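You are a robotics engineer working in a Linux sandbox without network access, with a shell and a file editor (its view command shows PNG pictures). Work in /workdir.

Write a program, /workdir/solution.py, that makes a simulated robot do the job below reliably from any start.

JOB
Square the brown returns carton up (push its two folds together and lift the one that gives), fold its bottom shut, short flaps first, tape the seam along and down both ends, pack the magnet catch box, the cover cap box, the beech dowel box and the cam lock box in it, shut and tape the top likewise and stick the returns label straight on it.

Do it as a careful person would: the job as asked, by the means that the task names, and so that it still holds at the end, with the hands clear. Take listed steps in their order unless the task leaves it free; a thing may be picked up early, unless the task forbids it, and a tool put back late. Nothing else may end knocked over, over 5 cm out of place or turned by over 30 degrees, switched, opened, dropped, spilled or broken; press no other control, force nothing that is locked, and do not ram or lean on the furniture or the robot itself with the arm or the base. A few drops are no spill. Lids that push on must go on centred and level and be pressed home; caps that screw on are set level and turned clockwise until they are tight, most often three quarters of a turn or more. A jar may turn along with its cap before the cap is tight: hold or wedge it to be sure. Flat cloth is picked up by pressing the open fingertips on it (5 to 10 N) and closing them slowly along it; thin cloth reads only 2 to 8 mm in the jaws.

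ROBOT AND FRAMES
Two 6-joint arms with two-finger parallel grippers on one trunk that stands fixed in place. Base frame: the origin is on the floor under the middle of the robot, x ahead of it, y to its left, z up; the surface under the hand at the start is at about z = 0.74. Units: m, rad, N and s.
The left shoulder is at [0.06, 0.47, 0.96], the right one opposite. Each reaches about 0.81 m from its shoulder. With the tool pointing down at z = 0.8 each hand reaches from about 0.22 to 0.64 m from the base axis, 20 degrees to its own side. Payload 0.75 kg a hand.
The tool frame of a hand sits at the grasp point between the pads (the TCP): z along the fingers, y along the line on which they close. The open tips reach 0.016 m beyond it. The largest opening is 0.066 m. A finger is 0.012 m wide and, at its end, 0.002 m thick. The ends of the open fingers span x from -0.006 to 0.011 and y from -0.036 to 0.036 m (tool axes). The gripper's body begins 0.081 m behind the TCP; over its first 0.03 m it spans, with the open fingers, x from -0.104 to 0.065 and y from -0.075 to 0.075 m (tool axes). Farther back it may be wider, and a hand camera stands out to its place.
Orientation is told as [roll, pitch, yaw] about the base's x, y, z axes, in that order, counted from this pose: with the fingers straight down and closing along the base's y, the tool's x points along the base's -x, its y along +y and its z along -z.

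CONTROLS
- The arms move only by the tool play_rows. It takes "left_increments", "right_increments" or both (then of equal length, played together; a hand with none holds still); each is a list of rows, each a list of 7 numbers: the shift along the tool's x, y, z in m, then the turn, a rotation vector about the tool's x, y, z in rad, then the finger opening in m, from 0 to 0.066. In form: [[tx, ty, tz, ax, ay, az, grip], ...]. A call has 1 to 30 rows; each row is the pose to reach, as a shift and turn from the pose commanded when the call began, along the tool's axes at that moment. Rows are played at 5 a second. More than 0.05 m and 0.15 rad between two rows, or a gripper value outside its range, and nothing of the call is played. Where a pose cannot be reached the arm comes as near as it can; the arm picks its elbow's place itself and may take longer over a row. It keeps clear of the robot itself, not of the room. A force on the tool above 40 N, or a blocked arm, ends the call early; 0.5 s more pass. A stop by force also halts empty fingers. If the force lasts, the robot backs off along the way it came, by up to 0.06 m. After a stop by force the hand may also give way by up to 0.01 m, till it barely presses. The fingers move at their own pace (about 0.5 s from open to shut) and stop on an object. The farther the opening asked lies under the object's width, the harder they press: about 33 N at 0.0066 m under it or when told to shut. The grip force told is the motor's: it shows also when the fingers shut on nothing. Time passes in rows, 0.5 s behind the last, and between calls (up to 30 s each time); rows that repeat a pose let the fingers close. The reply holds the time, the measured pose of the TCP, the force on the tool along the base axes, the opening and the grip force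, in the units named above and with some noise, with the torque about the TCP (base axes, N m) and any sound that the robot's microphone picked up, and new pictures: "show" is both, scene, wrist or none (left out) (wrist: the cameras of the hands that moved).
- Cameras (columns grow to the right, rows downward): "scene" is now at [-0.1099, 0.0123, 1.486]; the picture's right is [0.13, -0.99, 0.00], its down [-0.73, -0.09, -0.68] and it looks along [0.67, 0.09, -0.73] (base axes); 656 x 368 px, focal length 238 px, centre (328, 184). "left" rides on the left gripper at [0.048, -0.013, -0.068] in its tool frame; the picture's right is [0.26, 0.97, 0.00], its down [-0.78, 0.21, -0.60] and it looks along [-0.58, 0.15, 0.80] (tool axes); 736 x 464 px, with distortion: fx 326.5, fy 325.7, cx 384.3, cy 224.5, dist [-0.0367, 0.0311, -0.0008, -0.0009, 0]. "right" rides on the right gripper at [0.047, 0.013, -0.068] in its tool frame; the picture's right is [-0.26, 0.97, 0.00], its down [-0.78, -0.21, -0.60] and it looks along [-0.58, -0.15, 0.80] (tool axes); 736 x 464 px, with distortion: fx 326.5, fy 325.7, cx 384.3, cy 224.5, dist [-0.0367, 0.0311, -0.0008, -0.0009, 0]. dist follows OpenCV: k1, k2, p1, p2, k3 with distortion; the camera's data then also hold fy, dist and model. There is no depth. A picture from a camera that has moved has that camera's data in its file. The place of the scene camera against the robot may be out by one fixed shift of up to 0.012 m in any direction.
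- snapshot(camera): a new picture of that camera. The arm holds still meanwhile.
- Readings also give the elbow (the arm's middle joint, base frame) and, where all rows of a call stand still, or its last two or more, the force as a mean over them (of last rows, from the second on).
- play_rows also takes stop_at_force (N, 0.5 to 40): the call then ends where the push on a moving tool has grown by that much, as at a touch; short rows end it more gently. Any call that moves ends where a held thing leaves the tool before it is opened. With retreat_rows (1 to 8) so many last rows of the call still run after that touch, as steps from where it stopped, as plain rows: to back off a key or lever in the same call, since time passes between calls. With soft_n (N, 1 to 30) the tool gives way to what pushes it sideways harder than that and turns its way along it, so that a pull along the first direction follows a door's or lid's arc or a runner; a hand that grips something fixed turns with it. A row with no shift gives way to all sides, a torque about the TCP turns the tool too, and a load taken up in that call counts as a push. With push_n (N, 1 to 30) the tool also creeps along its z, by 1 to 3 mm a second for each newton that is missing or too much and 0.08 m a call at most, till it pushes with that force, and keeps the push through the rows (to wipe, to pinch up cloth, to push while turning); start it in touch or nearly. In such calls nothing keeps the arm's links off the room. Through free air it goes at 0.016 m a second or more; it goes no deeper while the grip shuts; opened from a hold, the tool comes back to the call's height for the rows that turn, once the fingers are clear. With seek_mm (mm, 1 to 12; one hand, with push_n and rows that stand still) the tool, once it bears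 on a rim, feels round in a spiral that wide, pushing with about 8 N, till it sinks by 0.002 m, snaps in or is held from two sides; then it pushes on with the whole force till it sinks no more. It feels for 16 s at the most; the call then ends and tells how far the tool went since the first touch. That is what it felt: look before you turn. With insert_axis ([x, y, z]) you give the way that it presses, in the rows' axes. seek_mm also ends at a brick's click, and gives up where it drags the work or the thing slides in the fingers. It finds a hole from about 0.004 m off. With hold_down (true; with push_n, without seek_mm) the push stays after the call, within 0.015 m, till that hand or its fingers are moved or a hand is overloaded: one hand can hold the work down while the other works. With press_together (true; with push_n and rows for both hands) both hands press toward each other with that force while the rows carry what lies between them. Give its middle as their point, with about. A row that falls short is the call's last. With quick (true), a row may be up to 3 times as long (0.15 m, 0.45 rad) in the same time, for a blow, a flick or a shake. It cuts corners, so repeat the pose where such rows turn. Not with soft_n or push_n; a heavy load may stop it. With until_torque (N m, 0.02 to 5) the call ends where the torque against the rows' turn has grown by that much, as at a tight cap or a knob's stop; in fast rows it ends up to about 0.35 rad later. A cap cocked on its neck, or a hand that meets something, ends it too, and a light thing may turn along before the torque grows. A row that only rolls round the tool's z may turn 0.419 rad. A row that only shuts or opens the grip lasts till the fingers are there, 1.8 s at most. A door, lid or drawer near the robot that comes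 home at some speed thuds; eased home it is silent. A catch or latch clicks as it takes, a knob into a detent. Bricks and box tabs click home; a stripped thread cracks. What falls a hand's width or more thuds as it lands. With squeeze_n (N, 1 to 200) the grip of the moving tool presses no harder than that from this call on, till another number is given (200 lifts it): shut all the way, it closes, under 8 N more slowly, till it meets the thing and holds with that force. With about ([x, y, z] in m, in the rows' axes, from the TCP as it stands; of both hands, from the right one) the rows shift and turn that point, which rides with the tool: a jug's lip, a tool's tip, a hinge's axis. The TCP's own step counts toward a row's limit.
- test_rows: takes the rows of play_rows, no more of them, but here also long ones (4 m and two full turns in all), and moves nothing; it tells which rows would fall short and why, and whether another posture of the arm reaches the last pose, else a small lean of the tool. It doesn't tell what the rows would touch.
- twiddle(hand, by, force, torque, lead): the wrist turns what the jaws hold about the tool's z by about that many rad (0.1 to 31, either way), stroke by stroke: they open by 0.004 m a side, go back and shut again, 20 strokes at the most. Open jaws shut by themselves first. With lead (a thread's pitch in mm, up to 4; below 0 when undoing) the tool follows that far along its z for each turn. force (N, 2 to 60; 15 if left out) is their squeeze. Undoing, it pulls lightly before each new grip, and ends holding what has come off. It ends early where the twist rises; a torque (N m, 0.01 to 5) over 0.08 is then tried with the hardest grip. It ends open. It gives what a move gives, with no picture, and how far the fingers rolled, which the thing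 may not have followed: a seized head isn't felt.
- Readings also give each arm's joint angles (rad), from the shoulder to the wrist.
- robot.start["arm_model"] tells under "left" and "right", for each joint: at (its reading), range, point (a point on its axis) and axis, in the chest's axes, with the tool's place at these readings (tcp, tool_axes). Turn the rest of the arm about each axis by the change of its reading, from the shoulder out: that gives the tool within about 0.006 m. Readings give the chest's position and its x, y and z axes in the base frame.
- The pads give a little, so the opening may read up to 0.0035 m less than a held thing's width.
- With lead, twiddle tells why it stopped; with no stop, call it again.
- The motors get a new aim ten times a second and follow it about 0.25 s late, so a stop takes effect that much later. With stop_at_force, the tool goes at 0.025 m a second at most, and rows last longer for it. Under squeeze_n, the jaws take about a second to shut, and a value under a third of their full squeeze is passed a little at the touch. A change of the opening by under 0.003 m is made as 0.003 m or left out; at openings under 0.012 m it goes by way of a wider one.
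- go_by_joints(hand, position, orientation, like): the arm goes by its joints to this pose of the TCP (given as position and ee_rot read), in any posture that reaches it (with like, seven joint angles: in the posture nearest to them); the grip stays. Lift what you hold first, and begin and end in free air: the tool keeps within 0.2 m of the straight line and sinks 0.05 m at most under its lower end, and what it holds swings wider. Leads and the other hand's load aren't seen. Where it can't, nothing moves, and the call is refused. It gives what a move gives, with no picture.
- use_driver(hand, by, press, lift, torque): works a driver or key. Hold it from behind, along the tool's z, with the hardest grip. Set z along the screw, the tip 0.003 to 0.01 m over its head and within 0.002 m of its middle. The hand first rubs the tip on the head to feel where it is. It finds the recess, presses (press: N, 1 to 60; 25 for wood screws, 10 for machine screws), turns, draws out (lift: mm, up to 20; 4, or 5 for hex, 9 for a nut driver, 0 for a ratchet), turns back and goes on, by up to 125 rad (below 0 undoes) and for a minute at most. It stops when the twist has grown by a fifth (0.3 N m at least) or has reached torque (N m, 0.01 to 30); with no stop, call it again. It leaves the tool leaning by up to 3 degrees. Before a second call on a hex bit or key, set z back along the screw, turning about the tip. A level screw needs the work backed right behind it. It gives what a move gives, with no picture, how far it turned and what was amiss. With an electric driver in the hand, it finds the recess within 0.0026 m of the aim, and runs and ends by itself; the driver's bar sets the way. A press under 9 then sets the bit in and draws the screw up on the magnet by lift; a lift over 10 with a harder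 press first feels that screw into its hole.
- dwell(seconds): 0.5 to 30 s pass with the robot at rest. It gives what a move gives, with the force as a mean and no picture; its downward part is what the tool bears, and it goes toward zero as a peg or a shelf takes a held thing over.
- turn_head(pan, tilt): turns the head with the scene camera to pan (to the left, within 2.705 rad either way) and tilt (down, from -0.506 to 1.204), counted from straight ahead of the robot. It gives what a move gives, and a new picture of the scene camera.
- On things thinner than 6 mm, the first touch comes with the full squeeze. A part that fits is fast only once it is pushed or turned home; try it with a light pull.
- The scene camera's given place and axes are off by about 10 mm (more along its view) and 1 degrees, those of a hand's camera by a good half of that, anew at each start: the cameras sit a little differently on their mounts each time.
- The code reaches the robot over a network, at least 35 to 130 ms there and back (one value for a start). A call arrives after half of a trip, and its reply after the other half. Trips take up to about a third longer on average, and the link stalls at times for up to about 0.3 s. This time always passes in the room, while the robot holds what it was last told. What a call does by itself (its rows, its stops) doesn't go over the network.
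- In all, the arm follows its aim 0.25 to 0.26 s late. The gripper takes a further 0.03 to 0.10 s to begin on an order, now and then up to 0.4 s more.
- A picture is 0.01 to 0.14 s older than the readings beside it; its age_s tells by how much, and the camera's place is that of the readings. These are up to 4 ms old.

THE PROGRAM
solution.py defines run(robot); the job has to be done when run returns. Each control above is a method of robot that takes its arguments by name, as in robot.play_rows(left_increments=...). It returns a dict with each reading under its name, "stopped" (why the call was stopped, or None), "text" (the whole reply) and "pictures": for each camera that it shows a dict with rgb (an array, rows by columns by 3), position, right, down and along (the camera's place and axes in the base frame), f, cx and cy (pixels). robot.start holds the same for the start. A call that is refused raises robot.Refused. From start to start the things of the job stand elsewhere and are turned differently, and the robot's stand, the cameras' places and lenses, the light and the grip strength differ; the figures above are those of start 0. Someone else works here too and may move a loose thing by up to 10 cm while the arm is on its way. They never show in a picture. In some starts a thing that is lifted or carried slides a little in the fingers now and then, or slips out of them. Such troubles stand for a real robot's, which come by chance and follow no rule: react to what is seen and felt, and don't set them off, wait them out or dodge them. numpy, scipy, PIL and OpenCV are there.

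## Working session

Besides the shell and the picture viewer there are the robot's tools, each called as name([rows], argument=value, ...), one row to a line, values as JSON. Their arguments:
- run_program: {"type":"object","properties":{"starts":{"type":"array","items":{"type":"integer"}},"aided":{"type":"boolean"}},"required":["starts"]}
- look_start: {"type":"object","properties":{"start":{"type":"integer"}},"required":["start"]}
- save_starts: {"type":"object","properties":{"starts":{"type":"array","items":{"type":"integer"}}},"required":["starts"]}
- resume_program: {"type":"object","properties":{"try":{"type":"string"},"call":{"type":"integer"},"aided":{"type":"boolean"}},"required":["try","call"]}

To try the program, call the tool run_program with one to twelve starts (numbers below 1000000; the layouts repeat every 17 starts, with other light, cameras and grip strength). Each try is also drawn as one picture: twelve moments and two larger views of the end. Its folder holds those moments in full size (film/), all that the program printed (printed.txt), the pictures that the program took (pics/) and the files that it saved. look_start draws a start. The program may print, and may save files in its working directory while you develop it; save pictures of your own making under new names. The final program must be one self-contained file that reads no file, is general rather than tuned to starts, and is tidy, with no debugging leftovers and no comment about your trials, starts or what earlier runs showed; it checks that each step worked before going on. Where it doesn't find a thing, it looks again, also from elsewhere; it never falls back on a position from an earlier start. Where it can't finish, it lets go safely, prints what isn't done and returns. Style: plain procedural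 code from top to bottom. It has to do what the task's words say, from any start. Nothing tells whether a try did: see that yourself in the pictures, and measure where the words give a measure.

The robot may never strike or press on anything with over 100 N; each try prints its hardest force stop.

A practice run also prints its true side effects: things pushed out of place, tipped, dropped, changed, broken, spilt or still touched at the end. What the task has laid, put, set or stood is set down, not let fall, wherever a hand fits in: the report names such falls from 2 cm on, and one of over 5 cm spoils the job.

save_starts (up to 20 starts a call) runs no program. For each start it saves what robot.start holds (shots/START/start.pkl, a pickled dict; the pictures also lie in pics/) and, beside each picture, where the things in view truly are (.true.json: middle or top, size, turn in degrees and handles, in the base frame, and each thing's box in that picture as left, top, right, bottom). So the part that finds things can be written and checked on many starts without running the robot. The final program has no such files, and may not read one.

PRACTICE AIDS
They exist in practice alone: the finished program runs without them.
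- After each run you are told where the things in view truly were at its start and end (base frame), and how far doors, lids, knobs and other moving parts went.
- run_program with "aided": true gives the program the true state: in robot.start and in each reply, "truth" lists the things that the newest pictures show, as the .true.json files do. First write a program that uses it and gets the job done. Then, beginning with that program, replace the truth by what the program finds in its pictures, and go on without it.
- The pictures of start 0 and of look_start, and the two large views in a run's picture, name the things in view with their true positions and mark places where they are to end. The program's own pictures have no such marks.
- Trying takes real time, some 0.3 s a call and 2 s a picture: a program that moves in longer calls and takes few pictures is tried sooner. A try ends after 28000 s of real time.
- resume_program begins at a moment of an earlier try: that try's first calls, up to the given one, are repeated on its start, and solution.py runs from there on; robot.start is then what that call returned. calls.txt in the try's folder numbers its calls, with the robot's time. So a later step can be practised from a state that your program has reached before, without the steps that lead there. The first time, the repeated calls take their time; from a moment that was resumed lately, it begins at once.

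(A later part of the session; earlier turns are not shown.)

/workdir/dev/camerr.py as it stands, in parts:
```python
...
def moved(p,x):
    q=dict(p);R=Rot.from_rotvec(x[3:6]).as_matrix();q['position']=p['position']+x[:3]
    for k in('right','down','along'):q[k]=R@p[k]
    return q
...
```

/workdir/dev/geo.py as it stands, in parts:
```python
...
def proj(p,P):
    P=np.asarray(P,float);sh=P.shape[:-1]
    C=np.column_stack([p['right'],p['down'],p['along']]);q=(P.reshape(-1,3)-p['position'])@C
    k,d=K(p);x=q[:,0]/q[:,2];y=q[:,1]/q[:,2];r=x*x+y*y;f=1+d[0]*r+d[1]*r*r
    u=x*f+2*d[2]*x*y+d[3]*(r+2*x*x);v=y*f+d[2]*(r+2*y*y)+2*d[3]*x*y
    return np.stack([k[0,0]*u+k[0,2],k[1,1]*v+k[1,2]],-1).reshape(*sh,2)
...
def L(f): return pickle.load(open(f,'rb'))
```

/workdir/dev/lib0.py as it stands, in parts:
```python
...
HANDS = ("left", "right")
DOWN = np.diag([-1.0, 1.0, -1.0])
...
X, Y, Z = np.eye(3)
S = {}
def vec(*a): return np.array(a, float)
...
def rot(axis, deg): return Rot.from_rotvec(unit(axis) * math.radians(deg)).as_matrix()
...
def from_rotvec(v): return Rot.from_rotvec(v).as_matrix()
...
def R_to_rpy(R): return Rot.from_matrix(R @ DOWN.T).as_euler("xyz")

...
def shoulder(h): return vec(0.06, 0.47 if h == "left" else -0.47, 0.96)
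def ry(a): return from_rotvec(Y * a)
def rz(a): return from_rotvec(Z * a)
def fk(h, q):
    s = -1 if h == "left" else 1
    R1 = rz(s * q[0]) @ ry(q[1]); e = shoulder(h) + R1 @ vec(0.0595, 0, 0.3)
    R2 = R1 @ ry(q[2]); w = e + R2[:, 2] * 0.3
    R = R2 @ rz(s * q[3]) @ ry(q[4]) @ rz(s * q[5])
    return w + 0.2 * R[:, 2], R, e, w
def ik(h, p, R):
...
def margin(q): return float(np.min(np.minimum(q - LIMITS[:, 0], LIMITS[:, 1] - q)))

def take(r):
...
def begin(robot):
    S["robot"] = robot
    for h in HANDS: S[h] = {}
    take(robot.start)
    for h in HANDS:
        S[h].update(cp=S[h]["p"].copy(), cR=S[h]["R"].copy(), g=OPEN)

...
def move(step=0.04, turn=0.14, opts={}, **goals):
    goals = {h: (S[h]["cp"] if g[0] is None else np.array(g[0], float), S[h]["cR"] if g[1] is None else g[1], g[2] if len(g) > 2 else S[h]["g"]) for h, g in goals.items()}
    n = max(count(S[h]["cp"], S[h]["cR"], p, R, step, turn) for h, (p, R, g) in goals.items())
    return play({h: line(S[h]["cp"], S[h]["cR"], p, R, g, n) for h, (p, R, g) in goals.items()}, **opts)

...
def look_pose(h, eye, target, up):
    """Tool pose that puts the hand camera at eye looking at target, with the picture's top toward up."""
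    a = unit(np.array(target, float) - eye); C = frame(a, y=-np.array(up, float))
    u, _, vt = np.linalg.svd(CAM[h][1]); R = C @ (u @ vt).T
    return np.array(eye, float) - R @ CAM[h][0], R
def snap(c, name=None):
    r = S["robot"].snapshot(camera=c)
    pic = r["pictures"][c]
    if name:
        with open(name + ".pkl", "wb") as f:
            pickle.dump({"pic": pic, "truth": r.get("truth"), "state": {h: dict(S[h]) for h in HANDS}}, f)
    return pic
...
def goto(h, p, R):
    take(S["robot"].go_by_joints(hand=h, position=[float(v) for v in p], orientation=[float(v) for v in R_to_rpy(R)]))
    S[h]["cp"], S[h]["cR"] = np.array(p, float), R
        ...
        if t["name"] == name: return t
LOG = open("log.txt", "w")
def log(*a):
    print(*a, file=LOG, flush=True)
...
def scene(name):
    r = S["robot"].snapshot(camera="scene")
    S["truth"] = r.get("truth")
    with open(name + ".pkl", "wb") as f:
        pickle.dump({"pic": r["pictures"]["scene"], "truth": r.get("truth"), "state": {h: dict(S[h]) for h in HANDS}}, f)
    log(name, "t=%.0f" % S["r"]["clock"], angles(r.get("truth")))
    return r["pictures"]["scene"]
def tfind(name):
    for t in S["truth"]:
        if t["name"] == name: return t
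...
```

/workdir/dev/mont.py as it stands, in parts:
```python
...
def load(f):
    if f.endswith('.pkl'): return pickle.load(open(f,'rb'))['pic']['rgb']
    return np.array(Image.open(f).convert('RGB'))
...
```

```bash
cd /workdir; R=$(ls -d runs/* | tail -1); cut -c1-150 $R/log.txt | sed 's/ w 0.*//'
```

```text
s0 t=1 C[0.39, -0.04, 0.742] yaw-88 tilt0 bbf=0 btf=0 bw=178 fbf=0 ftf=0 lbf=0 ltf=0 lw=2
touch l p [0.3828 0.095  0.76  ] e [0. 0. 0.] re [0. 0. 0.] f [-5.3  6.8  8.3]
touch r p [ 0.3981 -0.3244  0.7724] e [-0.4 -1.6 -1.5] re [-0.3  0.3 -0.3] f [ 2.2 -0.5  2. ]
touch l p [0.383  0.0948 0.7599] e [ 0.2 -0.2 -2.1] re [ 0.1 -0.1 -0.1] f [-4.1  4.2  4.5]
touch r p [ 0.3971 -0.3242  0.7642] e [0. 0. 0.] re [0. 0. 0.] f [-0.2 -1.1  3.5]
lifted l p [0.383  0.0948 0.76  ] e [ 0.2 -0.2 -2. ] re [ 0.1 -0.1 -0.1] f [-3.1  3.6  4.8]
lifted r p [ 0.3966 -0.3245  0.7639] e [-0.5 -0.3 -2.3] re [-0.2  0.1  0.1] f [-1.4  0.1  1.6]
s1 t=15 C[0.39, -0.04, 0.742] yaw-88 tilt0 bbf=0 btf=0 bw=178 fbf=0 ftf=0 lbf=0 ltf=0 lw=2
in l p [0.3831 0.0947 0.76  ] e [ 0.2  1.7 -2. ] re [ 0.1 -0.   0. ] f [-5.   5.4  6.1]
in r p [ 0.3952 -0.321   0.7638] e [-1.8 -0.8 -2.4] re [-0.1  0.3  0.3] f [-2.  -1.6  3.2]
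s2 t=16 C[0.39, -0.04, 0.742] yaw-88 tilt0 bbf=0 btf=0 bw=178 lbf=0 ltf=0 lw=2 rbf=-0 rtf=-0 rw=2
in l p [0.3825 0.0931 0.7602] e [-0.4  2.1 -1.8] re [0.2 0.1 0.2] f [-5.7  5.8  4.1]
in r p [ 0.3947 -0.3171  0.764 ] e [-2.1 -0.9 -2.2] re [-0.1  0.3  0.3] f [-2.7 -2.1  2.6]
s2 t=16 C[0.39, -0.04, 0.742] yaw-88 tilt0 bbf=0 btf=0 bw=178 lbf=0 ltf=0 lw=2 rbf=-0 rtf=-0 rw=2
in l p [0.3828 0.091  0.7602] e [-0.2  2.  -1.8] re [0.2 0.1 0.2] f [-6.9  6.9  4.9]
in r p [ 0.394  -0.3135  0.7637] e [-2.7 -1.3 -2.5] re [-0.1  0.3  0.3] f [-1.7 -1.2  2.5]
s2 t=17 C[0.39, -0.04, 0.742] yaw-88 tilt0 bbf=0 btf=0 bw=178 lbf=0 ltf=0 lw=2 rbf=-0 rtf=-0 rw=2
in l p [0.3838 0.089  0.7599] e [ 0.7  2.  -2.1] re [0.1 0.  0.2] f [-5.4  6.4  5.3]
in r p [ 0.3935 -0.3101  0.7637] e [-3.  -1.9 -2.5] re [-0.1  0.3  0.3] f [-3.6 -1.3  3.2]
s2 t=18 C[0.391, -0.037, 0.742] yaw-89 tilt0 bbf=0 btf=0 bw=178 lbf=0 ltf=0 lw=2 rbf=-0 rtf=-0 rw=2
in l p [0.3841 0.0874 0.7602] e [ 1.   2.4 -1.8] re [0.1 0.  0.2] f [-6.5  7.5  5.7]
in r p [ 0.3925 -0.306   0.7636] e [-3.9 -1.8 -2.6] re [-0.   0.4  0.5] f [-6.2 -1.8  2.1]
s2 t=19 C[0.393, -0.034, 0.742] yaw-90 tilt0 bbf=0 bw=178 fbf=0 lbf=0 ltf=0 lw=2 rbf=-0 rtf=-0 rw=2
in l p [0.3835 0.0853 0.7603] e [ 0.3  2.3 -1.7] re [ 0.2 -0.   0.1] f [-5.8  5.9  3.9]
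in r p [ 0.3928 -0.3021  0.7642] e [-3.5 -1.9 -2. ] re [0.1 0.5 0.4] f [-5.3 -2.1  2.9]
s2 t=20 C[0.394, -0.03, 0.742] yaw-90 tilt0 bbf=0 bw=178 fbf=0 lbf=0 ltf=0 lw=2 rbf=-0 rtf=-0 rw=2
in l p [0.3852 0.0844 0.7601] e [ 1.9  3.4 -1.9] re [0.2 0.1 0.5] f [-5.8  8.3  6.2]
in r p [ 0.393  -0.3005  0.7637] e [-3.1 -4.3 -2.5] re [-0.1  0.4  0.4] f [-5.7 -5.6  3.8]
s2 t=21 C[0.393, -0.029, 0.742] yaw-94 tilt0 btf=0 bw=178 fbf=0 lbf=0 ltf=0 lw=2 rbf=-0 rtf=-0 rw=2
3 l p [0.3852 0.0839 0.7601] e [ 1.9  2.9 -1.9] re [0.2 0.  0.5] f [-5.3  7.5  4.5]
3 r p [ 0.3908 -0.3004  0.763 ] e [ -5.3  -4.4 -10.8] re [-0.5  1.3 -0. ] f [-3.6 -2.2 -1.7]
u0 t=22 C[0.393, -0.03, 0.742] yaw-94 tilt0 btf=0 bw=178 fbf=0 lbf=0 ltf=0 lw=2 rbf=-0 rtf=-0 rw=2
8 l p [0.3837 0.082  0.7604] e [ 0.4  1.  -1.6] re [ 0.2 -0.   0.3] f [-5.5  6.1  4. ]
8 r p [ 0.3888 -0.298   0.7719] e [ -7.3  -3.2 -14.5] re [-0.5  1.9  0.1] f [ 0.  -0.6 -5. ]
u1 t=23 C[0.393, -0.032, 0.742] yaw-94 tilt0 btf=0 bw=178 fbf=0 lbf=0 ltf=0 lw=2 rbf=-0 rtf=-0 rw=2
15 l p [0.3838 0.0816 0.7604] e [ 0.5  0.6 -1.6] re [ 0.2 -0.   0.3] f [-5.7  4.8  2.6]
15 r p [ 0.3884 -0.2941  0.7886] e [ -7.5  -3.  -15.1] re [-0.5  1.9  0.2] f [-0.8 -1.2 -5.1]
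u2 t=24 C[0.393, -0.032, 0.742] yaw-94 tilt0 btf=0 bw=178 fbf=0 lbf=0 ltf=0 lw=2 rbf=-0 rtf=-0 rw=2
30 l p [0.3838 0.0812 0.7604] e [ 0.5  0.2 -1.6] re [ 0.1 -0.1  0.1] f [-3.6  4.2  4.3]
30 r p [ 0.3895 -0.2799  0.8226] e [ -5.9  -3.8 -16.1] re [-0.6  2.   0.1] f [-1.1 -1.4 -5.4]
u3 t=26 C[0.393, -0.033, 0.742] yaw-94 tilt0 btf=0 bw=178 fbf=0 lbf=0 ltf=0 lw=2 rbf=-0 rtf=-0 rw=2
45 l p [0.3841 0.0809 0.7604] e [ 0.8 -0.1 -1.6] re [ 0.1 -0.1  0.1] f [-4.4  3.4  4.2]
45 r p [ 0.3885 -0.2567  0.8521] e [ -6.1  -4.4 -16.6] re [-0.8  2.   0.1] f [-1.8 -1.4 -5.6]
u4 t=28 C[0.393, -0.033, 0.742] yaw-94 tilt0 btf=0 bw=178 fbf=0 lbf=0 ltf=0 lw=2 rbf=-0 rtf=-0 rw=2
60 l p [0.3842 0.0805 0.7603] e [ 0.9 -0.5 -1.7] re [ 0.1 -0.2  0.1] f [-3.4  3.8  4.6]
60 r p [ 0.3882 -0.2261  0.8743] e [ -5.3  -4.8 -17.5] re [-1.   2.   0.2] f [-0.2  0.1 -6.1]
u5 t=30 C[0.393, -0.033, 0.742] yaw-94 tilt0 btf=0 bw=178 fbf=0 ftf=0 lbf=0 ltf=0 lw=2 rtf=-0 rw=2
75 l p [0.3843 0.0803 0.7603] e [ 1.  -0.7 -1.7] re [ 0.1 -0.2  0.1] f [-3.9  4.   5.2]
75 r p [ 0.3887 -0.1891  0.8947] e [ -3.5  -4.  -11.6] re [-0.7  1.2  0.2] f [-3.  -2.9 -3.8]
u6 t=32 C[0.393, -0.034, 0.742] yaw-94 tilt0 bbf=0 btf=0 bw=178 fbf=0 ftf=0 lbf=0 ltf=0 lw=2 rw=2
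90 l p [0.3844 0.0802 0.7602] e [ 1.1 -0.8 -1.8] re [ 0.1 -0.2  0.1] f [-2.6  3.3  5.7]
90 r p [ 0.3881 -0.1504  0.9062] e [-2.8 -4.1 -5. ] re [-0.3  0.5  0.3] f [-5.6 -5.4  0.7]
u7 t=34 C[0.393, -0.034, 0.742] yaw-94 tilt0 bbf=0 btf=0 bw=178 fbf=0 ftf=0 lbf=0 ltf=0 lw=2 rw=2
v0 t=37 C[0.393, -0.034, 0.742] yaw-94 tilt0 bw=178 fbf=0 ftf=0 lbf=0 ltf=0 lw=2 rtf=-0 rw=2
v1 t=43 C[0.393, -0.034, 0.742] yaw-95 tilt0 bw=178 fbf=0 ftf=0 lbf=0 ltf=0 lw=2 rtf=-0 rw=2
```

```bash
cd /workdir; R=$(ls -d runs/* | tail -1); python3 dev/mont.py $R/{l1,r1}.pkl -f -s 0.8
```

```text
(no output)
```

View /workdir/dev/v.png

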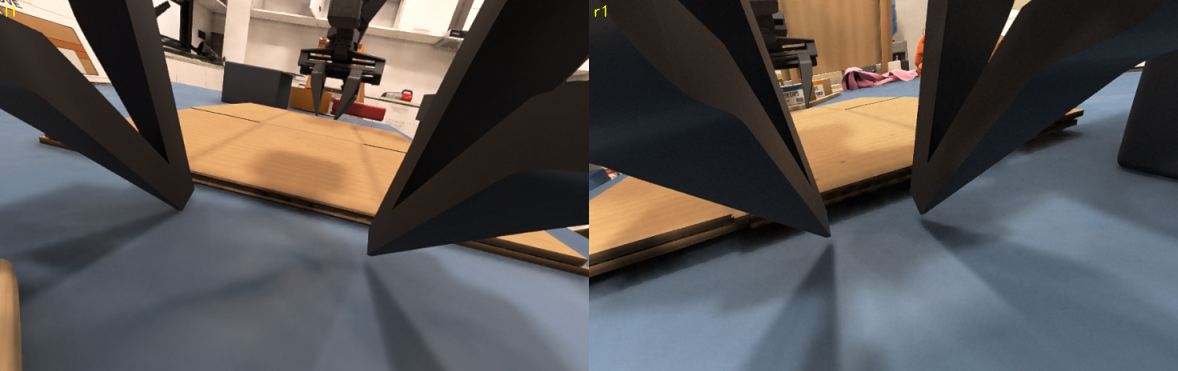

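```bash
cd /workdir; cat > dev/e5.py <<'EOF'

def run(robot):
    begin(robot)
    take(robot.turn_head(pan=0,tilt=0.95))
    move(left=(vec(0.25,0.45,1.05),DOWN), right=(vec(0.25,-0.45,1.05),DOWN))
    scene('s0')
    for k,(pan,tilt) in enumerate(((0.3,0.8),(-0.3,0.8),(0,1.2),(0,0.6),(0,0.95))):
        take(robot.turn_head(pan=pan,tilt=tilt)); scene('s%d'%(k+1))
    c=tfind('brown returns carton'); yaw=c['yaw']+90
    C=vec(*c['centre'][:2],0.75)-rot(Z,yaw)@Y*0.075
    rng=np.random.default_rng(1)
    for h in HANDS:
        sg=1 if h=='left' else -1
        n=0
        while n<36:
            e=vec(rng.uniform(0.2,0.55),sg*rng.uniform(-0.1,0.35)+C[1],rng.uniform(0.95,1.12))
            a=rng.uniform(-np.pi,np.pi)
            p,R=look_pose(h,e,C+rng.normal(0,0.02,3)*[1,1,0],(np.cos(a),np.sin(a),0))
            qs=ik(h,p,R)
            if not qs or margin(qs[0])<0.2 or p[2]<0.9 or np.linalg.norm(e-C)<0.27: continue
            _,_,el,w=fk(h,qs[0])
            if w[2]<0.95: continue
            try: 
                take(robot.go_by_joints(hand=h, position=[float(v) for v in p], orientation=[float(v) for v in R_to_rpy(R)],like=[float(v) for v in np.insert(qs[0],2,0)]))
                S[h]['cp'],S[h]['cR']=p,R
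            except robot.Refused as ex:
                log(ex); continue
            take(robot.dwell(seconds=0.5))
            snap(h,'c%s%02d'%(h[0],n)); n+=1
            if n%3==0:
                move(**{h:(p+rng.normal(0,0.03,3)*[1,1,0.5]+[0,0,0.02],from_rotvec(rng.normal(0,0.1,3))@R)}); move(**{h:(p,R)}); take(robot.dwell(seconds=0.5))
                snap(h,'c%s%02db'%(h[0],n-1))
        goto(h,vec(0.25,0.45*sg,1.05),DOWN)
EOF
cat dev/lib0.py dev/e5.py > solution.py
```

```text
(no output)
```

run_program(starts=[3,0], aided=true)

```text
start 3: the program ran to its end; ended at 338 s after 327 calls; force stops 0; side effects: none; picture: runs/008_start3/film.png
truly, at the start (base frame, m): brown returns carton middle [0.41, 0.005, 0.742], turned -90.0 degrees; magnet catch box middle [0.447, 0.315, 0.767], turned 159.0 degrees; brown returns carton inside top [0.365, 0.005, 0.818], turned -90.0 degrees; cover cap box middle [0.35, 0.353, 0.767], turned 159.0 degrees; beech dowel box middle [0.412, 0.225, 0.767], turned 159.0 degrees; cam lock box middle [0.315, 0.263, 0.767], turned 159.0 degrees; returns label middle [0.514, -0.335, 0.815], turned -90.0 degrees; returns board middle [0.381, 0.289, 0.744], turned 159.0 degrees; brown returns carton back bottom flap middle [0.321, -0.145, 0.751], turned to 0.0 degrees (shut 90.0, open 0.0); brown returns carton front bottom flap middle [0.321, 0.005, 0.742], turned to 0.0 degrees (shut 90.0, open 0.0); brown returns carton back wall middle [0.41, -0.145, 0.751], turned to 178.0 degrees (shut 90.0, open 0.0); brown returns carton left bottom flap middle [0.325, 0.035, 0.748], turned to 0.0 degrees (shut 90.0, open 0.0); brown returns carton left wall middle [0.41, 0.035, 0.748], turned to 2.0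 degrees (shut 90.0, open 0.0); brown returns carton back top flap middle [0.499, -0.145, 0.751], turned to 0.0 degrees (shut 90.0, open 0.0); brown returns carton front top flap middle [0.499, 0.005, 0.742], turned to 0.0 degrees (shut 90.0, open 0.0); brown returns carton left top flap middle [0.495, 0.035, 0.748], turned to 0.0 degrees (shut 90.0, open 0.0)
truly, at the end (base frame, m): magnet catch box middle [0.447, 0.315, 0.767], turned 159.0 degrees; brown returns carton inside top [0.365, 0.005, 0.818], turned -90.0 degrees; cover cap box middle [0.35, 0.353, 0.767], turned 159.0 degrees; beech dowel box middle [0.412, 0.225, 0.767], turned 159.0 degrees; cam lock box middle [0.315, 0.263, 0.767], turned 159.0 degrees; returns label middle [0.514, -0.335, 0.815], turned -90.0 degrees; red tape gun middle [0.439, -0.47, 0.769], turned 0.0 degrees; returns board middle [0.381, 0.289, 0.744], turned 159.0 degrees; label feeder middle [0.54, -0.335, 0.777], turned -90.0 degrees; brown returns carton right bottom flap middle [0.325, -0.175, 0.744], turned to -0.0 degrees (shut 90.0, open 0.0); brown returns carton back bottom flap middle [0.321, -0.145, 0.751], turned to 0.0 degrees (shut 90.0, open 0.0)
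truly, parts that move: brown returns carton back bottom flap turns from 90 (shut) to 0 (open) degrees: 0 at the start, 0 to 0 on the way, 0 at the end; brown returns carton front bottom flap turns from 90 (shut) to 0 (open) degrees: 0 at the start, 0 to 0 on the way, 0 at the end; brown returns carton back wall turns from 90 (shut) to 0 (open) degrees: 178 at the start, 178 to 178 on the way, 178 at the end; brown returns carton left bottom flap turns from 90 (shut) to 0 (open) degrees: 0 at the start, 0 to 0 on the way, 0 at the end; brown returns carton left wall turns from 90 (shut) to 0 (open) degrees: 2 at the start, 2 to 2 on the way, 2 at the end; brown returns carton back top flap turns from 90 (shut) to 0 (open) degrees: 0 at the start, 0 to 0 on the way, 0 at the end; brown returns carton front top flap turns from 90 (shut) to 0 (open) degrees: 0 at the start, 0 to 0 on the way, 0 at the end; brown returns carton left top flap turns from 90 (shut) to 0 (open) degrees: 0 at the start, 0 to 0 on the way, 0 at the end

start 0: the program ran to its end; ended at 343 s after 327 calls; force stops 0; side effects: none; picture: runs/008_start0/film.png
truly, at the start (base frame, m): brown returns carton middle [0.39, -0.04, 0.742], turned -88.0 degrees; magnet catch box middle [0.322, 0.259, 0.767], turned -33.0 degrees; brown returns carton inside top [0.346, -0.042, 0.818], turned -88.0 degrees; cover cap box middle [0.409, 0.203, 0.767], turned -33.0 degrees; beech dowel box middle [0.374, 0.34, 0.767], turned -33.0 degrees; cam lock box middle [0.461, 0.284, 0.767], turned -33.0 degrees; returns label middle [0.514, -0.385, 0.815], turned -90.0 degrees; brown returns carton front bottom flap middle [0.301, -0.044, 0.742], turned to 0.0 degrees (shut 90.0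, open 0.0); brown returns carton left bottom flap middle [0.304, -0.013, 0.748], turned to 0.0 degrees (shut 90.0, open 0.0); brown returns carton back bottom flap middle [0.307, -0.193, 0.751], turned to 0.0 degrees (shut 90.0, open 0.0); brown returns carton left wall middle [0.389, -0.01, 0.748], turned to 2.0 degrees (shut 90.0, open 0.0); brown returns carton back wall middle [0.396, -0.19, 0.751], turned to 178.0 degrees (shut 90.0, open 0.0); brown returns carton front top flap middle [0.479, -0.037, 0.742], turned to 0.0 degrees (shut 90.0, open 0.0); brown returns carton left top flap middle [0.474, -0.007, 0.748], turned to 0.0 degrees (shut 90.0, open 0.0); brown returns carton back top flap middle [0.484, -0.187, 0.751], turned to 0.0 degrees (shut 90.0, open 0.0); returns board middle [0.392, 0.272, 0.744], turned -33.0 degrees
truly, at the end (base frame, m): brown returns carton middle [0.39, -0.04, 0.742], turned -88.0 degrees; magnet catch box middle [0.322, 0.259, 0.767], turned -33.0 degrees; brown returns carton inside top [0.346, -0.042, 0.818], turned -88.0 degrees; cover cap box middle [0.409, 0.203, 0.767], turned -33.0 degrees; beech dowel box middle [0.374, 0.34, 0.767], turned -33.0 degrees; cam lock box middle [0.461, 0.284, 0.767], turned -33.0 degrees; returns label middle [0.514, -0.385, 0.815], turned -90.0 degrees; red tape gun middle [0.419, -0.545, 0.769], turned -8.0 degrees; returns board middle [0.392, 0.272, 0.744], turned -33.0 degrees; brown returns carton right bottom flap middle [0.312, -0.223, 0.744], turned to -0.0 degrees (shut 90.0, open 0.0); brown returns carton back bottom flap middle [0.307, -0.193, 0.751], turned to 0.0 degrees (shut 90.0, open 0.0); label feeder middle [0.54, -0.385, 0.777], turned -90.0 degrees; brown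 returns carton right wall middle [0.397, -0.22, 0.744], turned to 2.0 degrees (shut 90.0, open 0.0); brown returns carton back wall middle [0.396, -0.19, 0.751], turned to 178.0 degrees (shut 90.0, open 0.0)
truly, parts that move: brown returns carton front bottom flap turns from 90 (shut) to 0 (open) degrees: 0 at the start, 0 to 0 on the way, 0 at the end; brown returns carton left bottom flap turns from 90 (shut) to 0 (open) degrees: 0 at the start, 0 to 0 on the way, 0 at the end; brown returns carton back bottom flap turns from 90 (shut) to 0 (open) degrees: 0 at the start, 0 to 0 on the way, 0 at the end; brown returns carton left wall turns from 90 (shut) to 0 (open) degrees: 2 at the start, 2 to 2 on the way, 2 at the end; brown returns carton back wall turns from 90 (shut) to 0 (open) degrees: 178 at the start, 178 to 178 on the way, 178 at the end; brown returns carton front top flap turns from 90 (shut) to 0 (open) degrees: 0 at the start, 0 to 0 on the way, 0 at the end; brown returns carton left top flap turns from 90 (shut) to 0 (open) degrees: 0 at the start, 0 to 0 on the way, 0 at the end; brown returns carton back top flap turns from 90 (shut) to 0 (open) degrees: 0 at the start, 0 to 0 on the way, 0 at the end
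```

```bash
cd /workdir; R=runs/008_start3; python3 dev/mont.py $R/{cl00,cl01,cl02,cl03,cr00,cr01,cr02,cr03,cr04}.pkl -c 3 -s 0.6; du -sh runs; df -h . | tail -1
```

```text
394M	runs
/dev/vda        252G  1.8G   80G   3% /
```

View /workdir/dev/v.png

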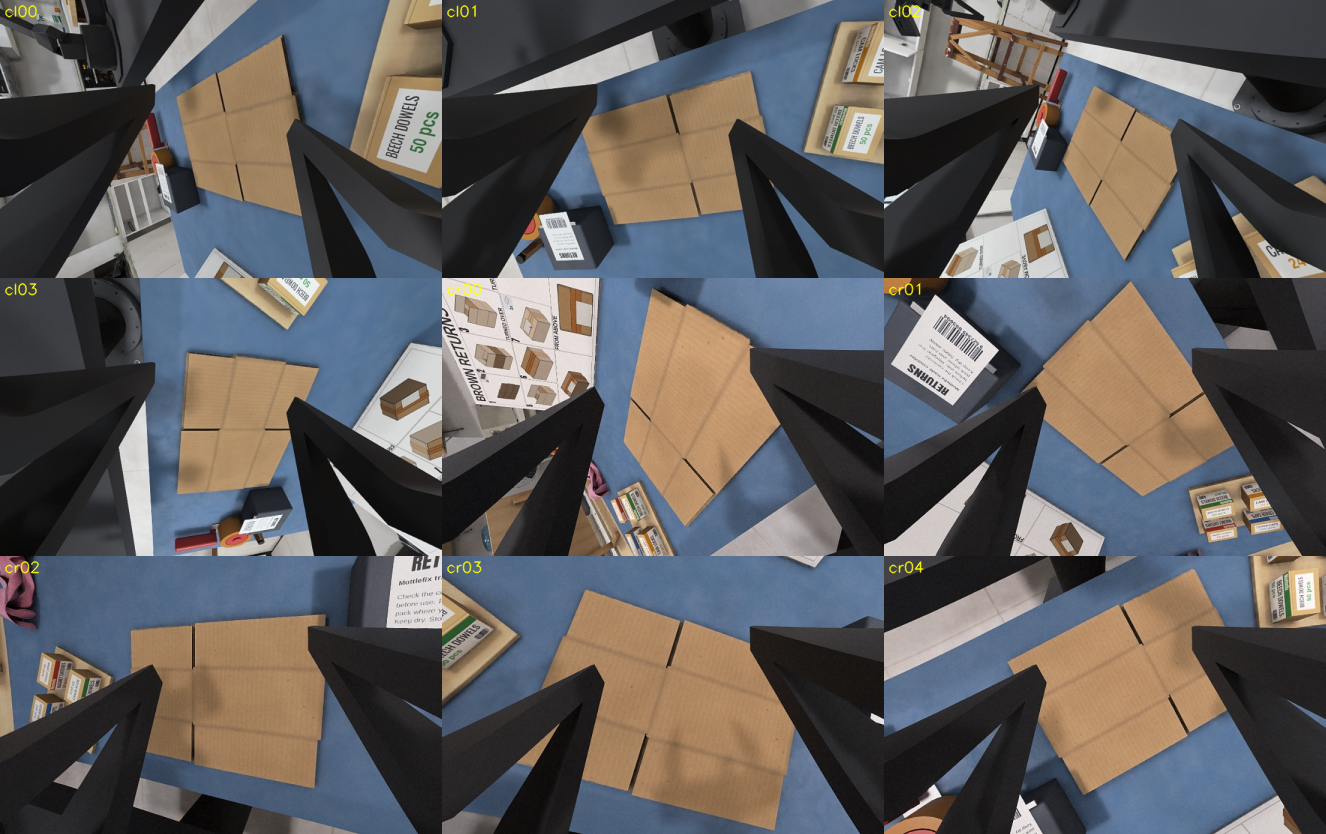

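```bash
cd /workdir; cat > dev/pnp.py <<'EOF'
import sys;sys.path.insert(0,'dev')
from geo import *
from camerr import moved
from scipy.spatial.transform import Rotation as Rot
from scipy.optimize import least_squares
from scipy.ndimage import map_coordinates
import glob
# segments in (b,a,z) ; interior is to the left when seen from above
def model(g=np.zeros(6)):
    zl=lambda a:0.7455+0.002+(0.105-a)*0.035
    S=[((-0.127-g[0],-0.05,0.753),(-0.127-g[0],-0.25,0.753)),((0.127+g[0],-0.25,0.753),(0.127+g[0],-0.05,0.753)),
       ((-0.123-g[1],0.10,zl(0.1)),(-0.123-g[1],-0.04,zl(-0.04))),((0.123+g[1],-0.04,zl(-0.04)),(0.123+g[1],0.10,zl(0.1))),
       ((0.12,0.103+g[2],zl(0.103)),(0.055,0.103+g[2],zl(0.103))),((-0.055,0.103+g[2],zl(0.103)),(-0.12,0.103+g[2],zl(0.103))),
       ((-0.12,-0.253-g[3],0.753),(-0.055,-0.253-g[3],0.753)),((0.055,-0.253-g[3],0.753),(0.12,-0.253-g[3],0.753))]
    P=[];N=[];I=[]
    for i,(a,b) in enumerate(S):
        a=np.array(a);b=np.array(b);d=b-a;n=int(np.linalg.norm(d)/0.005)
        o=np.array([d[1],-d[0],0]);o/=np.linalg.norm(o)
        for t in np.linspace(0,1,n):P.append(a+d*t);N.append(np.r_[d/np.linalg.norm(d)]);I.append(i)
    return np.array(P),np.array(N),np.array(I)
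def fit(p,C,yaw):
    P,T,I=model();R=Rot.from_euler('z',yaw,degrees=True).as_matrix();P=P@R.T+[C[0],C[1],0];T=T@R.T
    im=cv2.GaussianBlur(p['rgb'].astype('float32'),(0,0),0.7);ch=im[...,0]-im[...,2]
    ctr=P.mean(0)
    x=np.zeros(6)
    for rng in (45,45,25,12,6,4,4):
        q=moved(p,x);u=proj(q,P);t=proj(q,P+T*0.001)-u;t/=np.linalg.norm(t,axis=1)[:,None];n=np.c_[t[:,1],-t[:,0]]
        n*=np.sign(((u-proj(q,ctr))*n).sum(1))[:,None]
        s=np.arange(-rng,rng+12,0.5);X=u[:,None]+n[:,None]*s[None,:,None]
        v=map_coordinates(ch,[X[...,1],X[...,0]],order=1,cval=np.nan)
        keep=[];obs=[]
        for i in range(len(P)):
            best=None
            for k in np.nonzero((v[i,:-1]>30)&(v[i,1:]<=30))[0]:
                if k>=6 and k+22<len(s) and v[i,k-6]>42 and np.nanmin(v[i,k:k+22])<-20:
                    lv=v[i,k-6]*0.45
                    for j in range(k-5,k+4):
                        if v[i,j]>lv>=v[i,j+1]:
                            d=s[j]+0.5*(v[i,j]-lv)/(v[i,j]-v[i,j+1])
                            if best is None or abs(d)<abs(best):best=d
                            break
            if best is not None: keep.append(i);obs.append(u[i]+n[i]*best)
        if len(keep)<30:return None
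        obs=np.array(obs);nn=n[keep]
        f=lambda x:np.r_[((proj(moved(p,x),P[keep])-obs)*nn).sum(1),x[:3]/0.05,x[3:]/0.2]
        r=least_squares(f,x,loss='cauchy',f_scale=rng/8);x=r.x
    cov=np.linalg.inv(r.jac.T@r.jac)*0.5**2
    res=r.fun[:-6]
    return x,np.sqrt(np.diag(cov)),np.median(np.abs(res)),[np.median(res[I[keep]==i]) if (I[keep]==i).sum()>3 else np.nan for i in range(8)],cov
if __name__=='__main__':
  for run,C,yaw in (('runs/008_start3',(0.41,0.005),0),('runs/008_start0',(0.3905,-0.040),2.2)):
    out={}
    for f in sorted(glob.glob(run+'/c*.pkl')):
        d=L(f);r=fit(d['pic'],C,yaw)
        if r is None: continue
        d['pic'].pop('rgb');out[f.split('/')[-1][:-4]]=(d,r)
    pickle.dump(out,open(run+'/../../dev/pnp_%s.pkl'%run[-1],'wb'))
    print(run,len(out),np.nanmedian([r[3] for d,r in out.values()],0).round(2),np.median([r[2] for d,r in out.values()]))
    for k,(d,r) in list(out.items())[::5]: print(k,(r[0][:3]*1000).round(1),np.degrees(r[0][3:]).round(1),'sd',(r[1][:3]*1000).max().round(1),np.degrees(r[1][3:]).max().round(2),round(r[2],2))
EOF
python3 dev/pnp.py 2>&1 | grep -v Warn
```

```text
runs/008_start3 96 [ 0.05  0.05 -0.12 -0.08  0.04 -0.02 -0.01 -0.  ] 0.11850781061077453
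cl00 [-0.2  2.8 -4.7] [-0.6  0.  -3.2] sd 1.1 0.24 0.12
cl04 [13.3  8.6  0.6] [ 1.7  1.4 -3. ] sd 2.1 0.19 0.36
cl08 [8.4 4.2 5.3] [ 2.5 -0.5 -0. ] sd 0.5 0.08 0.09
cl11b [11.1 10.9 -0.5] [ 1.5  1.2 -1.1] sd 0.7 0.11 0.13
cl15 [7.7 3.2 4.8] [ 2.5 -0.4  0. ] sd 0.5 0.09 0.09
cl19 [ 10.1  13.  -11. ] [ 0.5  0.5 -3.5] sd 1.8 0.19 0.2
cl23 [ 8.4  7.  -0.2] [ 1.8  1.  -1.5] sd 0.4 0.08 0.11
cl26b [-3.3  3.6 -1.4] [-0.6  0.3 -3.1] sd 0.5 0.09 0.08
cl30 [-5.1  4.8 -3.3] [-0.9 -0.1 -2.7] sd 1.0 0.13 0.16
cl34 [-3.5 -4.3 -0.6] [-1.7 -1.1 -1.2] sd 0.8 0.16 0.15
cr02 [-8.5  8.4 -7.4] [-2.1 -1.7  1.6] sd 1.4 0.22 0.14
cr05b [ 5.9  5.8 -3.3] [-1.5 -0.6  0.8] sd 0.9 0.11 0.14
cr09 [-2.1 10.7 -8.6] [-0.4 -0.4  2. ] sd 1.0 0.12 0.13
cr13 [ 4.   8.4 -1.5] [-1.2 -1.6  0. ] sd 0.9 0.11 0.11
cr17 [-3.2  5.9 -6.8] [-1.5 -0.4  1.3] sd 1.0 0.16 0.08
cr20b [ -9.6   9.1 -12.2] [-2.4 -1.3  2.1] sd 1.0 0.13 0.16
cr24 [ -9.9   8.8 -11.1] [ 0.5 -1.3  1.6] sd 1.0 0.12 0.11
cr28 [ -5.2  11.4 -10.5] [-0.3 -1.3  1.7] sd 1.4 0.19 0.07
cr32 [-0.8 10.  -4.7] [-1.1 -0.1  2.1] sd 0.8 0.15 0.19
cr35b [ -6.4   5.3 -10.4] [-0.5 -0.9  1.9] sd 0.6 0.1 0.12
runs/008_start0 96 [ 0.04  0.05 -0.11 -0.1   0.05 -0.01 -0.02 -0.04] 0.11667938061684055
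cl00 [-1.2 -0.   1.2] [ 0.   0.9 -1.8] sd 1.4 0.28 0.12
cl04 [ 6.2  7.  -8.8] [ 1.3  1.1 -1.2] sd 0.6 0.11 0.14
cl08 [ 3.9  6.3 -5.4] [ 1.3  1.6 -0.7] sd 1.5 0.19 0.15
cl11b [ 14.    7.9 -10. ] [1.5 0.7 0.8] sd 0.9 0.16 0.19
cl15 [ 4.9 -0.9 -6.9] [ 0.2  1.5 -2.2] sd 0.7 0.09 0.07
cl19 [ 2.3 -2.   1.3] [-1.1  0.4 -2.3] sd 1.4 0.19 0.11
cl23 [ 6.2 -2.5  2.2] [-0.8  0.9 -2.5] sd 0.9 0.12 0.06
cl26b [ 4.1 -1.7  2.7] [-1.2  0.6 -2.3] sd 1.1 0.15 0.05
cl30 [ 7.6 -4.7 -0.4] [-1.7  0.4 -2.4] sd 0.8 0.13 0.04
cl34 [ 6.1  4.  -6.9] [-1.3  0.7 -3. ] sd 1.3 0.18 0.15
cr02 [ -2.1   8.8 -14.8] [-3.  -1.1 -0.2] sd 0.6 0.1 0.13
cr05b [ -4.8   7.6 -10.4] [-2.5 -0.1  0.1] sd 1.4 0.16 0.08
cr09 [-8.5 21.7 -6. ] [-1.7  0.8  1.6] sd 1.2 0.16 0.11
cr13 [-8.9 25.8 -5.6] [-3.5  0.   1.8] sd 1.0 0.16 0.14
cr17 [ 4.7 14.8 -9.9] [-2.   1.8  1.1] sd 0.8 0.12 0.12
cr20b [-0.2  4.8 -7.6] [-2.7  1.3  0.5] sd 0.6 0.11 0.17
cr24 [ 0.9  1.9 -7. ] [-2.7  0.8  0.1] sd 0.7 0.11 0.11
cr28 [ 6.2 13.4 -6.7] [-3.4  3.1  0.9] sd 3.2 0.47 0.15
cr32 [-3.6 15.1 -8. ] [-1.9 -0.7  1.1] sd 2.6 0.41 0.18
cr35b [12.8  4.7 -0.7] [-1.6 -1.2 -0.8] sd 0.7 0.1 0.09
```

```bash
cd /workdir; cat > dev/errmodel.py <<'EOF'
import sys;sys.path.insert(0,'dev')
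exec(open('dev/lib0.py').read().replace('open("log.txt", "w")','None'))
from scipy.optimize import least_squares
def chain(h,q):
    s=-1 if h=='left' else 1
    o=shoulder(h);R0=rz(s*q[0]);R1=R0@ry(q[1]);e=o+R1@vec(0.0595,0,0.3);R2=R1@ry(q[2]);w=e+R2[:,2]*0.3
    R3=R2@rz(s*q[3]);R4=R3@ry(q[4]);R=R4@rz(s*q[5]);p=w+0.2*R[:,2]
    return [o,o,e,w,w,w],[s*Z,R0[:,1],R1[:,1],s*R2[:,2],R3[:,1],s*R4[:,2]],p,R
def grav(h,q):
    O,A,p,R=chain(h,q);o,e,w=O[0],O[2],O[3]
    ms=[(1,0.8,(o+e)/2*0.4+e*0.6),(2,0.8,e+(w-e)*0.6),(4,0.75,w+R[:,2]*0.07),(5,0.1,p+R@vec(-0.08,0,-0.125))]
    return np.array([sum(A[j]@np.cross(c-O[j],-Z*9.8*m) for k,m,c in ms if k>=j) for j in range(6)])
if __name__=='__main__':
  rows=[]
  for st in '30':
    D=pickle.load(open(f'dev/pnp_{st}.pkl','rb'))
    for h in HANDS:
        T=[]
        for k,(d,r) in D.items():
            if k[1]!=h[0] or r[1][:3].max()>0.002: continue
            s=d['state'][h];O,A,p,R=chain(h,s['q']);cp=d['pic']['position']
            J=np.array([np.r_[np.cross(a,cp-o),a] for o,a in zip(O,A)]).T
            Jm=np.block([[R,np.zeros((3,3))],[np.zeros((3,3)),R]])
            T.append((k,s['q'],J,Jm,r[0],np.linalg.cholesky(np.linalg.inv(r[4]+np.diag([0.0005**2]*3+[0.001**2]*3))).T,grav(h,s['q']),s))
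        def res(x,full=False):
            out=[]
            for k,q,J,Jm,y,W,g,s in T:
                dq=x[:6]+np.r_[0,x[12:17]*g[1:]]+np.r_[0,x[17:22]*np.tanh(g[1:]/np.array([.1,.1,.05,.05,.02]))]
                e=y-J@dq-Jm@x[6:12]
                out.append(e if full else W@e)
            return np.array(out) if full else np.r_[np.concatenate(out),x[:6]/0.05,x[6:9]/0.005,x[9:12]/0.01,x[12:]/0.1]
        r=least_squares(res,np.zeros(22));x=r.x;E=res(x,True)
        print(st,h,len(T),'off',np.degrees(x[:6]).round(2),'mount',(x[6:9]*1000).round(1),np.degrees(x[9:12]).round(2))
        print('   compl',np.degrees(x[12:17]).round(2),'play',np.degrees(x[17:22]).round(2),'res',(E[:,:3].std(0)*1000).round(1),np.degrees(E[:,3:].std(0)).round(2))
        for k,q,J,Jm,y,W,g,s in T:
            rows.append((st,h,k,q,np.degrees(np.linalg.solve(J,y-Jm@x[6:12])),g))
  from PIL import Image
  im=np.full((4*230,6*230,3),255,'uint8')
  for st,h,k,q,dq,g in rows:
    r=('30'.index(st))*2+HANDS.index(h)
    for j in range(6):
        gs=[1,8,5,1,1,0.12][j];xv=g[j]/gs if j else q[0]-0.6
        cv2.circle(im,(int(j*230+115+xv*100),int(r*230+115-np.clip(dq[j],-4.4,4.4)*25)),2,(255,0,0) if k[-1]=='b' else (0,0,255),-1)
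  for r in range(4):
    for d in range(-4,5): im[r*230+115+d*25,::(1 if d==0 else 4)]=128
    im[r*230]=0
  for j in range(6): im[:,j*230]=0;im[::3,j*230+115]=128
  Image.fromarray(im).save('dev/v.png')
EOF
python3 dev/errmodel.py
```

```text
3 left 44 off [-0.35  0.01  0.17 -0.05  1.71 -1.4 ] mount [-1.7  5.9  4.7] [-0.31  0.98  0.64]
   compl [-0.06 -0.23  0.04 -0.91 -6.61] play [0.04 0.68 0.17 0.13 0.25] res [2.9 3.3 2.9] [0.42 0.29 0.37]
3 right 44 off [ 0.31  0.41 -0.09 -1.02  1.03 -0.86] mount [-7.2 -1.9  7.8] [-0.01  0.16 -0.13]
   compl [ 0.   -0.08 -0.33  0.02 -2.75] play [-0.01 -0.34  0.1  -0.    0.13] res [3.2 3.5 1.6] [0.4  0.49 0.32]
0 left 44 off [-0.78  0.08 -0.01 -0.14  2.48 -0.3 ] mount [-2.9 -2.7  6.6] [-0.79  0.24  0.2 ]
   compl [-0.03 -0.05 -0.27 -0.97  0.13] play [ 0.31 -0.04  0.02  0.1  -0.16] res [3.4 2.5 2.4] [0.41 0.37 0.34]
0 right 43 off [ 0.78  0.23 -0.19 -2.4   1.37  1.01] mount [-0.4 -1.3 10. ] [-0.69 -0.02  0.52]
   compl [-0.05 -0.05  0.4   0.15  2.3 ] play [ 0.94 -0.76 -0.16 -0.04 -0.03] res [3.9 3.7 1.7] [0.45 0.54 0.43]
```

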